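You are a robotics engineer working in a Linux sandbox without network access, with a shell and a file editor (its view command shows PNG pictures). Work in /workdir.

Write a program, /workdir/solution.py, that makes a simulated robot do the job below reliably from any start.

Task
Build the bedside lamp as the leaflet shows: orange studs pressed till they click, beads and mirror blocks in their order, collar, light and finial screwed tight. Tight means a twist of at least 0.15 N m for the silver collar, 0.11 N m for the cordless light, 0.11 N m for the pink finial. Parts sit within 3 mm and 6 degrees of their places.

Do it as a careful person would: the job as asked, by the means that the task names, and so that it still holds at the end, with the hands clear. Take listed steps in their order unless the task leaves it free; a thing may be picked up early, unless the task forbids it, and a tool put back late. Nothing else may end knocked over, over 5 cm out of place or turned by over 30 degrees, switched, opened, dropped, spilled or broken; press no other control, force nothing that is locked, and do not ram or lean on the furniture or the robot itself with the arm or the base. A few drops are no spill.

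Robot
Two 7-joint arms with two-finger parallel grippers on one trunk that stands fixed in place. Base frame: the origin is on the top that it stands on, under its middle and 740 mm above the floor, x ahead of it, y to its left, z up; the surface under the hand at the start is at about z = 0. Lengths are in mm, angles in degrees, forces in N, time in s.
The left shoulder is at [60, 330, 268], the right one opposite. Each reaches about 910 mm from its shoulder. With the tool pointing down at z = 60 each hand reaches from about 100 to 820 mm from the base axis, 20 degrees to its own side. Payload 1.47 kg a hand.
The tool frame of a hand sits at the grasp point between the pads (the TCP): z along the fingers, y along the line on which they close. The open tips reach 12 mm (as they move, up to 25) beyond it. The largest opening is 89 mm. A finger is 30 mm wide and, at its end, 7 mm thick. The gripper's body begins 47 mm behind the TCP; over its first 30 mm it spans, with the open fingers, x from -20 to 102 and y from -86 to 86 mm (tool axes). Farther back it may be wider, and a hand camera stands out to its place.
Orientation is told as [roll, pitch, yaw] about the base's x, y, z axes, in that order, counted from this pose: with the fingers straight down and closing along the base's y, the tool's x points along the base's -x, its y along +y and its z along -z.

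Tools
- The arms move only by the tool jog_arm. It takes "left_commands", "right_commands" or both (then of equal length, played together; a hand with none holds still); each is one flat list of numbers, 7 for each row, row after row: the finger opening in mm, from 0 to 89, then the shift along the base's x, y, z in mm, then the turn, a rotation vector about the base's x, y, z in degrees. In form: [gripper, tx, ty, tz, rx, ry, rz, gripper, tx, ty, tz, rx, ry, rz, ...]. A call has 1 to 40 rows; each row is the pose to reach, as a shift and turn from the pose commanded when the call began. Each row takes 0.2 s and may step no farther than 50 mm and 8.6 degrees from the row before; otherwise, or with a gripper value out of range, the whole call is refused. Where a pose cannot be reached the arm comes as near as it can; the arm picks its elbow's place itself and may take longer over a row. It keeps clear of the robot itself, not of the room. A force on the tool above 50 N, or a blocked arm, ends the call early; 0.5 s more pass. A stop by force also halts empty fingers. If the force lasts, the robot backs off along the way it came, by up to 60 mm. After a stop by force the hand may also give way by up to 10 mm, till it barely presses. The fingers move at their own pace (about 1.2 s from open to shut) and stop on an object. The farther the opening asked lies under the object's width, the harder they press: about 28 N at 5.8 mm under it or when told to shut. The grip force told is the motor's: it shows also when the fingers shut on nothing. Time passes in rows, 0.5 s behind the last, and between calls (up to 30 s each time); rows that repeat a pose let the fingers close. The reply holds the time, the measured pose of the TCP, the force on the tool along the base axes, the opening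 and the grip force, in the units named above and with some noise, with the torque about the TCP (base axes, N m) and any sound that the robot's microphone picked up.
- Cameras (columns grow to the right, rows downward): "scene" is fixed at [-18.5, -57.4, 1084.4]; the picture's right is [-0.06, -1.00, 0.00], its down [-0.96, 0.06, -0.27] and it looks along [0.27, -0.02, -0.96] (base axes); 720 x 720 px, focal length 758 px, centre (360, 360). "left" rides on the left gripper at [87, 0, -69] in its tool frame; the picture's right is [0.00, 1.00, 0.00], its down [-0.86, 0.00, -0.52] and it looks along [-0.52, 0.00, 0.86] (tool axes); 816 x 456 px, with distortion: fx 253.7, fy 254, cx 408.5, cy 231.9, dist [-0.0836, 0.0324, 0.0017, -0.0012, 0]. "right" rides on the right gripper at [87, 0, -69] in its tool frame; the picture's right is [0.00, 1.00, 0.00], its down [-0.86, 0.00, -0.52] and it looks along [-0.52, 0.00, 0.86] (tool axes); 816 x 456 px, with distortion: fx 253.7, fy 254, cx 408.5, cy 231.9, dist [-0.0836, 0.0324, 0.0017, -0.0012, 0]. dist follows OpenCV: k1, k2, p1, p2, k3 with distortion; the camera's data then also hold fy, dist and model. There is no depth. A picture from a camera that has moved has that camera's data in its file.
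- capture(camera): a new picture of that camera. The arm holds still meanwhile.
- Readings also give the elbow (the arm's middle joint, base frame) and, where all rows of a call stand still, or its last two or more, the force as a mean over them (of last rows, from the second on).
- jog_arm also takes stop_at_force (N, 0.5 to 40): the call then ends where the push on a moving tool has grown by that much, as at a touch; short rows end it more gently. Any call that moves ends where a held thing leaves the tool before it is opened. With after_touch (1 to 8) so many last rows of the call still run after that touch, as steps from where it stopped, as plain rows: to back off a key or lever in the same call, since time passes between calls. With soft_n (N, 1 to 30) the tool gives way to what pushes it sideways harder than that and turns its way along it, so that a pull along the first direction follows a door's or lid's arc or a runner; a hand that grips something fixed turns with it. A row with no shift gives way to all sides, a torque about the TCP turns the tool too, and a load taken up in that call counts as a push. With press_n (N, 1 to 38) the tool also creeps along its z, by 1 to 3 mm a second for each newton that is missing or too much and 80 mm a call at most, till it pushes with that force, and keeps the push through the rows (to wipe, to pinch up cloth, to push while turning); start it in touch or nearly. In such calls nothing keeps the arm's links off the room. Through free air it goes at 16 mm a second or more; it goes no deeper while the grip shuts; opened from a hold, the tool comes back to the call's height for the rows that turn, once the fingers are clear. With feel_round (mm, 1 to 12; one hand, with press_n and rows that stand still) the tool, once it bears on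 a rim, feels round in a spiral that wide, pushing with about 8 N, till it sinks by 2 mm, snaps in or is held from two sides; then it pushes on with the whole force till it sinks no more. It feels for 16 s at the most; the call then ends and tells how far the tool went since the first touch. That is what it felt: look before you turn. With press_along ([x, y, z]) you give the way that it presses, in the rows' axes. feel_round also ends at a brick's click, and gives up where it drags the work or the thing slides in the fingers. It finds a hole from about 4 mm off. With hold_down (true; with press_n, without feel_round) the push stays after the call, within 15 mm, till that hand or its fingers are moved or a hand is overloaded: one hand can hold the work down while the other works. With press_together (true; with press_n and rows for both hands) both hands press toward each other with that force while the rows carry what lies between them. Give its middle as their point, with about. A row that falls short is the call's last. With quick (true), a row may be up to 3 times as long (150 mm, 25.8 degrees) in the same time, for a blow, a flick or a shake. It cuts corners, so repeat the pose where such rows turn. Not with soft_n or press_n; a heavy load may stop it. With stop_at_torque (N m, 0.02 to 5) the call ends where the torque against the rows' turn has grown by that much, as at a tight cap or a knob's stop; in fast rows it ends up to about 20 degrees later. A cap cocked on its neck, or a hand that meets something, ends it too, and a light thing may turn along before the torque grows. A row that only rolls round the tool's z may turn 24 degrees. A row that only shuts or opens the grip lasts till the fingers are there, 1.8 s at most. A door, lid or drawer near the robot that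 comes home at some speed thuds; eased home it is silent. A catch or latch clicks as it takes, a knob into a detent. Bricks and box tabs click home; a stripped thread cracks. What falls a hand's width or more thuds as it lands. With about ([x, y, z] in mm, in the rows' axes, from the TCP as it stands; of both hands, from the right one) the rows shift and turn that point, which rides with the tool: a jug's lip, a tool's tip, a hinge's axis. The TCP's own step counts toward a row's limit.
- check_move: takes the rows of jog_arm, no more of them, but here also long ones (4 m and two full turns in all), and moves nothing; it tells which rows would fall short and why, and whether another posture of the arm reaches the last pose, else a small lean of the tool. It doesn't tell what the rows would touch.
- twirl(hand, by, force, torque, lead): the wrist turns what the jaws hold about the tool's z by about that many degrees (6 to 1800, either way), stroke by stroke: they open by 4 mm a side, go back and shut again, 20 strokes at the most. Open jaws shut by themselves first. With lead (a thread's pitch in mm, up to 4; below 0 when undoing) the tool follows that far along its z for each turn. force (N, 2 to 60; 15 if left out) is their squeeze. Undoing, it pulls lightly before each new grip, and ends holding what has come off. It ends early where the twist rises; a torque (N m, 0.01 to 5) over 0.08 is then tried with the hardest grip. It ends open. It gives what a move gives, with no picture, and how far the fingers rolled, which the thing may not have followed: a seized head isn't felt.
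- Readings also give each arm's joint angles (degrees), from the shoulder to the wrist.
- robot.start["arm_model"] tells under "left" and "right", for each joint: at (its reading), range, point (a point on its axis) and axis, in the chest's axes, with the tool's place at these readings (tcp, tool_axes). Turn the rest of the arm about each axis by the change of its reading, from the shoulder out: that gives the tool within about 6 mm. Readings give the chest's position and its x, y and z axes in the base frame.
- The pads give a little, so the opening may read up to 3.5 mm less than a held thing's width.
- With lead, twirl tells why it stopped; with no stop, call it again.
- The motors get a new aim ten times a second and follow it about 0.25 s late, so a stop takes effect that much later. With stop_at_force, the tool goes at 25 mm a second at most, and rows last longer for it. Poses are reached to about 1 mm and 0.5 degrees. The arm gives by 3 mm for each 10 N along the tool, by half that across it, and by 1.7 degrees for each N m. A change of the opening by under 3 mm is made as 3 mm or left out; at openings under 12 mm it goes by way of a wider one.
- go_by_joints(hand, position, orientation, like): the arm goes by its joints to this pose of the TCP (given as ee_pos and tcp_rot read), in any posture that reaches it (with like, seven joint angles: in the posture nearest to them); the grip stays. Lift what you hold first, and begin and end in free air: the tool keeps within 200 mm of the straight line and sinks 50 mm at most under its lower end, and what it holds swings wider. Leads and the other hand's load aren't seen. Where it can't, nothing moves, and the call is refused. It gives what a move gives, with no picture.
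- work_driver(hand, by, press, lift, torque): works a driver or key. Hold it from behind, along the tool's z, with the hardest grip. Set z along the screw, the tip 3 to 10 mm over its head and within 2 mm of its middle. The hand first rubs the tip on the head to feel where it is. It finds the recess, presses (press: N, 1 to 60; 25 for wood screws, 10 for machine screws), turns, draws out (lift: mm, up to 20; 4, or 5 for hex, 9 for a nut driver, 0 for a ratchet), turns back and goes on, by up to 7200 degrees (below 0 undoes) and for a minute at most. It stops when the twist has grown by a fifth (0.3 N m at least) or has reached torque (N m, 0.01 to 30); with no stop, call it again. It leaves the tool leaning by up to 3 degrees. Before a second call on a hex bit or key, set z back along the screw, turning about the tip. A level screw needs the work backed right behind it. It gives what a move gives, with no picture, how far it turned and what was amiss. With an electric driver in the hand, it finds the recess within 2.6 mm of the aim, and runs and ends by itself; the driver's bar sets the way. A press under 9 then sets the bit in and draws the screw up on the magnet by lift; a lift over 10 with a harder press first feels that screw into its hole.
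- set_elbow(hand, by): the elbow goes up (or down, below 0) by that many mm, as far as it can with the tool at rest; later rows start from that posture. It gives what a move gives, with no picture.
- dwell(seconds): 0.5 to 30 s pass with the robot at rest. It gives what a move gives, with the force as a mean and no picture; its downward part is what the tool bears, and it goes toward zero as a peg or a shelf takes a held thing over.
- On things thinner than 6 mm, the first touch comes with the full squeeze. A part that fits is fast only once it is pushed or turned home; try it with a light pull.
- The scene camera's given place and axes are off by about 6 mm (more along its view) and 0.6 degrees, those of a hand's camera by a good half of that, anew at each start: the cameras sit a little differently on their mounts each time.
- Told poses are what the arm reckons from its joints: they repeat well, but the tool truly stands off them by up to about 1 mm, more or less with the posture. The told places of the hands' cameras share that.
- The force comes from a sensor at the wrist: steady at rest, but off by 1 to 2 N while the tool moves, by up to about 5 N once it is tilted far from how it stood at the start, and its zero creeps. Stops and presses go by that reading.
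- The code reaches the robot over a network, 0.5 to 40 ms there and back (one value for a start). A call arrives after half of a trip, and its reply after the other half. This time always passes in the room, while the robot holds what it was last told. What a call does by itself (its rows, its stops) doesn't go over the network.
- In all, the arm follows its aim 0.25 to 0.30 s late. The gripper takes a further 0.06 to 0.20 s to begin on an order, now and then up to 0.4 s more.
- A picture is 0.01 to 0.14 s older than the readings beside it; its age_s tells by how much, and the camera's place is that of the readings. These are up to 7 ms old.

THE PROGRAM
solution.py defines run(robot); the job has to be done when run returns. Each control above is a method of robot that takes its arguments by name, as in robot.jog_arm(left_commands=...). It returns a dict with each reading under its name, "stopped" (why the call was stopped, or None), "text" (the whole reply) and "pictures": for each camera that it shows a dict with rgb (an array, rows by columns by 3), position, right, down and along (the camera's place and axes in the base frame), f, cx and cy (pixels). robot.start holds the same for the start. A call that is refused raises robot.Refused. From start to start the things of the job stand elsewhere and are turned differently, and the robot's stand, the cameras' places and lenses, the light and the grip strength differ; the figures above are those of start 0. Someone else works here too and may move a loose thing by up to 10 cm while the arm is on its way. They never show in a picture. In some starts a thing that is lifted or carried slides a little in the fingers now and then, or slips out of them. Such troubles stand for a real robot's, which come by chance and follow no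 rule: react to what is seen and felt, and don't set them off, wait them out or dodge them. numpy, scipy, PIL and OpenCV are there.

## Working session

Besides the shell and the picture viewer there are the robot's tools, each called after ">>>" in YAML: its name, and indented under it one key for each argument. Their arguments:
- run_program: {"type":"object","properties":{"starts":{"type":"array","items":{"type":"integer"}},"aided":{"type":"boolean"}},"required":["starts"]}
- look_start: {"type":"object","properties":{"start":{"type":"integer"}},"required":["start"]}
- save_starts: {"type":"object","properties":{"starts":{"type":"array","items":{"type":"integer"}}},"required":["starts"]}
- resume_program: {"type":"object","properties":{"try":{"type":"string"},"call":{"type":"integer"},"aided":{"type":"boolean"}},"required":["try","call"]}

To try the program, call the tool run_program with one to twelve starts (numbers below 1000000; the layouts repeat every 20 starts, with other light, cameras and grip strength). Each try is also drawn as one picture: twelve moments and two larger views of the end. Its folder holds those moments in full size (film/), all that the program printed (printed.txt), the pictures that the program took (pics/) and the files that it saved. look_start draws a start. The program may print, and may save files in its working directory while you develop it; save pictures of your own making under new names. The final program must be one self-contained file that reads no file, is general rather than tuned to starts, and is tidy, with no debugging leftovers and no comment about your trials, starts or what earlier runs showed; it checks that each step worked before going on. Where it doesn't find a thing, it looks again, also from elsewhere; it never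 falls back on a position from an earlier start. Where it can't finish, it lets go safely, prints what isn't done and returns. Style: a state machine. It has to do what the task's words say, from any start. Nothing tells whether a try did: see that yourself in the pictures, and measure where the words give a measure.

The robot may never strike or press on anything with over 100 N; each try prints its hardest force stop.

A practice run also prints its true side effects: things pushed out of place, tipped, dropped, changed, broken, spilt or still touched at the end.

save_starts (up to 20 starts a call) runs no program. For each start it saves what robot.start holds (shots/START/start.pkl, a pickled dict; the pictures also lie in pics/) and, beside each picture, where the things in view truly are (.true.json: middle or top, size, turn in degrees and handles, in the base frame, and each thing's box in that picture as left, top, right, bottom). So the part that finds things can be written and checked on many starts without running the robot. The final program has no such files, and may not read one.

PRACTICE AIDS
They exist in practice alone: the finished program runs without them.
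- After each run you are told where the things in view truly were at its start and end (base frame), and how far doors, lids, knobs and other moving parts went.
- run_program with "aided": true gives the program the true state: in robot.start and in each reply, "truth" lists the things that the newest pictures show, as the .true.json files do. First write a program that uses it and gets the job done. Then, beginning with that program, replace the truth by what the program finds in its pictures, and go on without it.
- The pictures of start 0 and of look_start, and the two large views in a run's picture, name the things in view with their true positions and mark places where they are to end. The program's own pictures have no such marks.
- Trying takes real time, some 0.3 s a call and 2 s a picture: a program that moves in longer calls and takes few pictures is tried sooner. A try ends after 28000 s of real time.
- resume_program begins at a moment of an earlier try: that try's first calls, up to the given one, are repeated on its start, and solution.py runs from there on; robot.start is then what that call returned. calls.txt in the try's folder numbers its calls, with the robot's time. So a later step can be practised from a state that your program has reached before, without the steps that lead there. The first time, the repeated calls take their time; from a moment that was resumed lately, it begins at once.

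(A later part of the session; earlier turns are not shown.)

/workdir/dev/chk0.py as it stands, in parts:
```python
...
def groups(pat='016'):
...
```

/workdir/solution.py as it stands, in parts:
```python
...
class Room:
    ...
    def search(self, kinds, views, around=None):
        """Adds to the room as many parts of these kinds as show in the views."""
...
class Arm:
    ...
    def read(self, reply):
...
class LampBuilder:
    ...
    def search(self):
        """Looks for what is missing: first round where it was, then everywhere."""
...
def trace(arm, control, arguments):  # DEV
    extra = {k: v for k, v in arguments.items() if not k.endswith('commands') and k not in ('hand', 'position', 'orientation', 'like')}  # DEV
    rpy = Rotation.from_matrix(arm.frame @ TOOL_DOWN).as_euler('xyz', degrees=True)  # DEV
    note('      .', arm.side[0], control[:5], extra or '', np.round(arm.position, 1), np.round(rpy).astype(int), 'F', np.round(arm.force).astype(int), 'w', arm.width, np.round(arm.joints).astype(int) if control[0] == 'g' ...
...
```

```bash
cd /workdir; cp final_v8.py solution.py; cat > dev/sq.py <<'EOF'
import glob,re,sys
for run in sorted(glob.glob('runs/%s_*'%sys.argv[1])):
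    L=open(run+'/trace.txt').read().splitlines(); print('==',run[-2:]); chk=''; n=0
    for i,l in enumerate(L):
        if l.startswith('SKEWED'): print(l)
        if ' covered #' in l: print('   cov',re.search(r'score (\S+) askew (\S+)',l).groups(),end='\n' if 'SETBACK' in L[i+1] or 'STATE' in L[i+1] else '')
        if ' check #' in l and 'mirror' in l:
            m=re.search(r'yaw (\S+) score (\S+) high (\S+) askew (\S+)',l); t=re.search(r'true tilt \S+ yaw (\S+) (.*)',l); chk='seen yaw %d sc %s hi %s askew %s true %s'%(int(m[1])%90,m[2],m[3],m[4],t and (float(t[1])%90,t[2]))
        if re.match(r'STATE take_hold (5|7|9) ',l):
            j=i+1
            while not L[j].startswith('STATE'): j+=1
            J=[x for x in L[i:j] if 'jog_a' in x]; k=[a for a,x in enumerate(J) if 'stop_at_force' in x]
            if not k: print('   hold',l.split()[2],chk,L[j-1][:60]); continue
            g=lambda x:(re.findall(r'\[([^\]]*)\]',x),re.search(r' w (\S+)',x)[1],'STOP' if 'row ' in x else '')
            a=g(J[k[0]]); b=g(J[k[0]+1]) if len(J)>k[0]+1 else None
            print('   hold',l.split()[2],chk,'| rpy',a[0][1].split(),int(a[0][1].split()[2])%90,'z',a[0][0].split()[2],a[2],'open',a[1],'-> w',b and b[1],'F',b and b[0][2], 'FAIL' if 'SETBACK' in L[j-1] else '')
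            n+='SETBACK' in L[j-1]
            if n>=2: break
EOF
python3 dev/sq.py 026 | cut -c1-220
```

```text
== 60
SKEWED 5 45.0
   cov ('0.37', '-43.2')   cov ('0.38', '-43.9')   cov ('0.35', '-44.0')
   hold 5 seen yaw 0 sc 0.55 hi 1.1 askew -44.9 true (1.0, '[45.0, 73.0]') | rpy ['0', '35', '103'] 13 z 75.9  open 42.0 -> w 28.0 F 1 1 1 
   hold 5 seen yaw 13 sc 0.47 hi 1.1 askew -31.0 true (14.0, '[45.0, 73.0]') | rpy ['0', '35', '117'] 27 z 75.8  open 42.0 -> w 28.8 F 0 0 1 
   hold 5 seen yaw 27 sc 0.60 hi 1.0 askew -17.7 true (28.0, '[45.0, 73.0]') | rpy ['0', '35', '-140'] 40 z 75.  open 42.4 -> w 28.0 F  2 -2  0 
   hold 5 seen yaw 39 sc 0.52 hi 1.3 askew -5.5 true (40.0, '[45.0, 73.0]') | rpy ['0', '35', '-45'] 45 z 75.5  open 42.0 -> w 28.0 F 0 0 0 
   cov ('0.46', '0.6')
SKEWED 7 36.0
   cov ('0.46', '35.4')   cov ('0.55', '35.7')   cov ('0.54', '35.7')
   hold 7 seen yaw 86 sc 0.45 hi 0.7 askew 41.4 true (81.0, '[86.0, 114.0]') | rpy ['0', '35', '-17'] 73 z 115.9  open 41.2 -> w 28.0 F  0 -1  1 
   hold 7 seen yaw 85 sc 0.39 hi 0.6 askew 40.3 true (73.0, '[86.0, 114.0]') | rpy ['0', '35', '-18'] 72 z 116.2  open 41.2 -> w 28.0 F 1 3 0 
   hold 7 seen yaw 71 sc 0.41 hi 0.9 askew 27.0 true (73.0, '[86.0, 114.0]') | rpy ['0', '35', '-31'] 59 z 115.8  open 41.6 -> w 28.0 F 0 1 1 
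   hold 7 seen yaw 53 sc 0.56 hi 1.2 askew 8.5 true (59.0, '[86.0, 114.0]') | rpy ['0', '35', '-45'] 45 z 116.6  open 42.0 -> w 33.2 F 0 0 1 FAIL
   hold 7 seen yaw 58 sc 0.43 hi -0.3 askew 13.4 true (56.0, '[86.0, 114.0]') | rpy ['0', '35', '135'] 45 z 116.4  open 41.6 -> w 28.0 F -2 -1  1 
   cov ('0.40', '9.2')   cov ('0.31', '9.4')   cov ('0.37', '1.7')
   hold 9 seen yaw 34 sc 0.29 hi 1.3 askew -17.1 true (46.0, '[114.0, 142.0]') | rpy ['0', '0', '-55'] 35 z 154.4  open 42.0 -> w 32.8 F 0 0 0 FAIL
== 62
SKEWED 5 7.0
   cov ('0.42', '6.1')   cov ('0.43', '5.8')   cov ('0.41', '6.7')
   hold 5 seen yaw 63 sc 0.47 hi 0.5 askew 5.4 true (65.0, '[45.0, 73.0]') | rpy ['0', '35', '-31'] 59 z 75.9  open 41.6 -> w 28.1 F  0  0 -1 
   cov ('0.31', '-5.0')   cov ('0.39', '0.8')
SKEWED 7 -42.0
   cov ('0.41', '-43.2')   cov ('0.39', '-41.9')   cov ('0.43', '-42.8')
   hold 7 seen yaw 16 sc 0.40 hi 0.6 askew -42.2 true (16.0, '[86.0, 114.0]') | rpy ['0', '35', '120'] 30 z 116.6  open 42.1 -> w 28.3 F  0  0 -1 
   hold 7 seen yaw 34 sc 0.48 hi 0.6 askew -23.9 true (30.0, '[86.0, 114.0]') | rpy ['0', '35', '-42'] 48 z 116.2  open 41.2 -> w 34.7 F 0 0 0 FAIL
   hold 7 seen yaw 20 sc 0.28 hi -0.4 askew -37.0 true (30.0, '[86.0, 114.0]') | rpy ['0', '35', '-57'] 33 z 115.8  open 41.6 -> w 36.3 F  2  0 -1 FAIL
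== 63
SKEWED 5 14.0
   cov ('0.47', '12.2')   cov ('0.51', '12.9')   cov ('0.50', '14.0')
   hold 5 seen yaw 25 sc 0.46 hi 0.2 askew 13.4 true (27.0, '[45.0, 73.0]') | rpy ['0', '35', '13'] 13 z 75.5  open 41.6 -> w 28.7 F  0  0 -1 
   cov ('0.47', '1.3')
SKEWED 7 -25.0
   cov ('0.66', '-23.1')   cov ('0.52', '-24.6')   cov ('0.48', '-24.7')
   hold 7 seen yaw 80 sc 0.52 hi 0.3 askew -21.6 true (78.0, '[86.0, 114.0]') | rpy ['0', '35', '-86'] 4 z 116.8  open 41.3 -> w 33.9 F  1 -3  2 FAIL
   hold 7 seen yaw 83 sc 0.34 hi -0.6 askew -19.8 true (82.0, '[86.0, 114.0]') | rpy ['0', '35', '7'] 7 z 116.1  open 41.6 -> w 28.3 F 1 1 0 
   hold 7 seen yaw 5 sc 0.34 hi -0.6 askew -7.5 true (7.0, '[86.0, 114.0]') | rpy ['0', '35', '-76'] 14 z 116.3  open 41.6 -> w 28.0 F  1  0 -1 
   cov ('0.39', '-1.3')
   hold 9 seen yaw 10 sc 0.29 hi 0.5 askew 42.6 true (11.0, '[114.0, 142.0]') | rpy ['0', '0', '-79'] 11 z 154.  open 41.6 -> w 31.8 F  0 -1  0 
SKEWED 9 45.0
== 64
SKEWED 5 36.0
   cov ('0.50', '36.5')   cov ('0.44', '36.0')   cov ('0.38', '36.4')
   hold 5 seen yaw 31 sc 0.40 hi 0.5 askew 44.5 true (23.0, '[45.0, 73.0]') | rpy ['0', '35', '109'] 19 z 75.5  open 41.6 -> w 28.1 F 1 1 1 
   hold 5 seen yaw 15 sc 0.45 hi 1.7 askew 28.1 true (19.0, '[45.0, 73.0]') | rpy ['0', '35', '3'] 3 z 75.6  open 41.6 -> w 34.3 F 0 0 0 FAIL
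   hold 5 seen yaw 17 sc 0.37 hi 2.1 askew 30.8 true (19.0, '[45.0, 73.0]') | rpy ['0', '35', '95'] 5 z 75.4  open 41.2 -> w 34.0 F 1 2 2 FAIL
== 66
SKEWED 5 -8.0
   cov ('0.46', '-6.4')   cov ('0.48', '-7.0')   cov ('0.39', '-7.4')
   hold 5 seen yaw 84 sc 0.42 hi 0.6 askew -5.8 true (82.0, '[45.0, 73.0]') | rpy ['0', '35', '0'] 0 z 75.4  open 41.5 -> w 28.1 F 0 0 1 
   cov ('0.46', '0.9')
SKEWED 7 7.0
   cov ('0.50', '5.7')   cov ('0.40', '7.5')   cov ('0.43', '7.9')
   hold 7 seen yaw 9 sc 0.36 hi -0.0 askew 9.0 true (7.0, '[86.0, 114.0]') | rpy ['0', '35', '0'] 0 z 116.3  open 41.5 -> w 28.1 F 0 0 1 
   cov ('0.48', '-0.1')
SKEWED 9 -42.0
   cov ('0.37', '-41.1')   cov ('0.40', '-40.3')   cov ('0.45', '-41.0')
   hold 9 seen yaw 48 sc 0.37 hi -0.4 askew -41.8 true (49.0, '[127.0, 155.0]') | rpy ['0', '0', '-119'] 61 z 154.4  open 42.5 -> w 28.1 F 3 1 1 
   hold 9 seen yaw 63 sc 0.46 hi 0.4 askew -26.2 true (61.0, '[127.0, 155.0]') | rpy ['0', '0', '-103'] 77 z 154.  open 42.0 -> w 34.3 F 0 0 1 FAIL
   hold 9 seen yaw 62 sc 0.54 hi 0.8 askew -27.7 true (59.0, '[127.0, 155.0]') | rpy ['0', '0', '166'] 76 z 154.7  open 41.5 -> w 34.3 F  1 -1 -1 FAIL
== 69
SKEWED 5 7.0
   cov ('0.47', '3.9')
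SKEWED 7 -42.0
   cov ('0.40', '-41.7')   cov ('0.44', '-40.2')   cov ('0.43', '-40.9')
   hold 7 seen yaw 43 sc 0.40 hi 0.1 askew 43.9 true (47.0, '[86.0, 114.0]') | rpy ['0', '34', '120'] 30 z 116.3  open 42.0 -> w 34.3 F 1 1 1 FAIL
   hold 7 seen yaw 51 sc 0.28 hi -0.8 askew -38.4 true (46.0, '[86.0, 114.0]') | rpy ['0', '35', '154'] 64 z 116.5  open 42.0 -> w 36.5 F 0 0 0 FAIL
== 70
SKEWED 5 -25.0
   cov ('0.40', '-24.9')   cov ('0.48', '-24.1')   cov ('0.34', '-32.8')
   hold 5 seen yaw 48 sc 0.57 hi 0.7 askew -22.3 true (45.0, '[45.0, 73.0]') | rpy ['0', '35', '-119'] 61 z 75.7  open 42.1 -> w 34.5 F 0 0 0 FAIL
   hold 5 seen yaw 36 sc 0.38 hi -0.6 askew -33.9 true (45.0, '[45.0, 73.0]') | rpy ['0', '35', '50'] 50 z 75.2  open 42.3 -> w 35.2 F 0 1 0 FAIL
== 72
SKEWED 5 -25.0
   cov ('0.50', '-26.1')   cov ('0.48', '-23.8')   cov ('0.48', '-23.8')
   hold 5 seen yaw 72 sc 0.51 hi 0.8 askew -27.8 true (75.0, '[45.0, 73.0]') | rpy ['0', '35', '-95'] 85 z 75.2  open 41.5 -> w 28.1 F 0 0 1 
   hold 5 seen yaw 85 sc 0.42 hi 0.8 askew -14.2 true (85.0, '[45.0, 73.0]') | rpy ['0', '35', '-81'] 9 z 75.2  open 42.3 -> w 28.1 F  0 -1  0 
   cov ('0.54', '-3.4')
SKEWED 7 36.0
   cov ('0.46', '39.8')   cov ('0.48', '36.4')   cov ('0.39', '36.7')
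   hold 7 seen yaw 43 sc 0.56 hi 0.5 askew 33.8 true (46.0, '[86.0, 114.0]') | rpy ['0', '35', '30'] 30 z 115.2  open 41.5 -> w 33.9 F 0 0 1 FAIL
   hold 7 seen yaw 28 sc 0.26 hi -0.5 askew 29.4 true (34.0, '[86.0, 114.0]') | rpy ['0', '35', '106'] 16 z 116.3  open 41.5 -> w 35.1 F 0 0 1 FAIL
== 74
SKEWED 5 36.0
   cov ('0.42', '35.7')   cov ('0.39', '36.2')   cov ('0.40', '36.4')
   hold 5 seen yaw 12 sc 0.47 hi 0.5 askew 36.5 true (13.0, '[45.0, 73.0]') | rpy ['0', '35', '-91'] 89 z 76.1  open 42.4 -> w 28.1 F 0 0 1 
   hold 5 seen yaw 87 sc 0.52 hi 0.6 askew 21.3 true (0.0, '[45.0, 73.0]') | rpy ['0', '35', '-106'] 74 z 75.5  open 41.3 -> w 33.5 F 0 0 1 FAIL
   hold 5 seen yaw 86 sc 0.33 hi -0.3 askew 20.5 true (85.0, '[45.0, 73.0]') | rpy ['0', '35', '-106'] 74 z 75.1  open 41.6 -> w 28.1 F 0 0 1 
   hold 5 seen yaw 73 sc 0.31 hi 1.2 askew 7.2 true (74.0, '[45.0, 73.0]') | rpy ['0', '35', '67'] 67 z 75.4  open 42.4 -> w 28.1 F 0 0 0 
   cov ('0.46', '-0.7')
   hold 7 seen yaw 37 sc 0.26 hi 1.9 askew -37.5 true (52.0, '[73.0, 101.0]') | rpy ['0', '35', '127'] 37 z 115.7  open 41.6 -> w 38.1 F 2 0 2 FAIL
== 75
SKEWED 5 14.0
   cov ('0.44', '14.2')   cov ('0.44', '14.7')   cov ('0.40', '14.3')
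   hold 5 seen yaw 40 sc 0.36 hi 0.6 askew 8.7 true (45.0, '[45.0, 73.0]') | rpy ['0', '35', '122'] 32 z 75.4  open 42.4 -> w 28.0 F 0 0 0 
   cov ('0.43', '0.8')
SKEWED 7 -8.0
   cov ('0.49', '-9.9')   cov ('0.47', '-10.1')   cov ('0.36', '-8.6')
   hold 7 seen yaw 25 sc 0.44 hi 0.3 askew -5.9 true (23.0, '[86.0, 114.0]') | rpy ['0', '35', '-58'] 32 z 116.  open 42.0 -> w 28.0 F  1 -1  0 
   cov ('0.43', '-0.5')
SKEWED 9 -25.0
   cov ('0.30', '-27.9')   cov ('0.36', '-26.1')   cov ('0.27', '-27.0')
   hold 9 seen yaw 2 sc 0.48 hi -0.1 askew -29.1 true (5.0, '[127.0, 155.0]') | rpy ['0', '0', '-165'] 15 z 154.5  open 42.4 -> w 28.0 F  1 -3  1 
   hold 9 seen yaw 15 sc 0.29 hi 0.2 askew -16.0 true (15.0, '[127.0, 155.0]') | rpy ['0', '0', '-62'] 28 z 153.7  open 42.0 -> w 28.0 F 1 2 0 
   cov ('0.40', '-9.5')   cov ('0.37', '-5.9')   cov ('0.39', '-3.6')
== 76
SKEWED 5 36.0
   cov ('0.34', '36.6')   cov ('0.42', '36.3')   cov ('0.43', '36.1')
   hold 5 seen yaw 65 sc 0.50 hi 0.4 askew 42.3 true (59.0, '[45.0, 73.0]') | rpy ['0', '35', '-128'] 52 z 75.3  open 42.0 -> w 28.0 F 0 1 0 
   hold 5 seen yaw 51 sc 0.56 hi 0.3 askew 28.7 true (52.0, '[45.0, 73.0]') | rpy ['0', '35', '-142'] 38 z 75.8  open 42.0 -> w 28.4 F  0 -1  1 
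   hold 5 seen yaw 34 sc 0.48 hi 0.5 askew 11.7 true (39.0, '[45.0, 73.0]') | rpy ['0', '35', '-157'] 23 z 76.  open 42.0 -> w 34.4 F  0 -1  2 FAIL
   hold 5 seen yaw 34 sc 0.37 hi -0.5 askew 12.8 true (39.0, '[45.0, 73.0]') | rpy ['0', '35', '-158'] 22 z 75.4  open 42.0 -> w 34.4 F 0 0 1 FAIL
== 77
SKEWED 5 36.0
   cov ('0.61', '35.3')   cov ('0.46', '35.9')   cov ('0.37', '35.2')
   hold 5 seen yaw 58 sc 0.41 hi -0.2 askew 39.0 true (55.0, '[45.0, 73.0]') | rpy ['0', '35', '-135'] 45 z 75.2  open 41.6 -> w 28.4 F  1 -3  0 
   hold 5 seen yaw 41 sc 0.51 hi -0.4 askew 22.6 true (45.0, '[45.0, 73.0]') | rpy ['0', '35', '29'] 29 z 75.7  open 41.6 -> w 28.4 F -2 -2  1 
   hold 5 seen yaw 21 sc 0.41 hi -0.4 askew 1.7 true (27.0, '[45.0, 73.0]') | rpy ['0', '35', '-71'] 19 z 76.  open 42.1 -> w 28.1 F 0 0 0 
   cov ('0.57', '0.3')
SKEWED 7 45.0
   cov ('0.52', '-43.3')   cov ('0.48', '-44.7')   cov ('0.51', '45.0')
   hold 7 seen yaw 53 sc 0.41 hi -0.1 askew 33.8 true (64.0, '[86.0, 114.0]') | rpy ['0', '35', '40'] 40 z 116.9  open 42.1 -> w 37.3 F 0 0 1 FAIL
   hold 7 seen yaw 69 sc 0.31 hi -0.8 askew -37.3 true (64.0, '[86.0, 114.0]') | rpy ['0', '35', '173'] 83 z 116.  open 41.6 -> w 37.3 F  2  1 -1 FAIL
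```

```bash
cd /workdir; ls; wc -l src/*.py
```

```text
__pycache__
build.py
cam.py
crops.py
data.py
dev
final_v8.py
hx.py
kin.py
lamp.py
lint.py
mont.py
pics
pr.sh
runs
shots
solution.py
src
src_v2
src_v3
src_v4
src_v5
src_v7
src_v8
start0
tr.sh
tt.py
   112 src/a_geometry.py
   136 src/b_robot.py
   224 src/c_kit.py
   250 src/d_vision.py
   245 src/e_room.py
   290 src/f_arm.py
   149 src/g_plans.py
   559 src/h_builder.py
    29 src/z_dev.py
  1994 total
```

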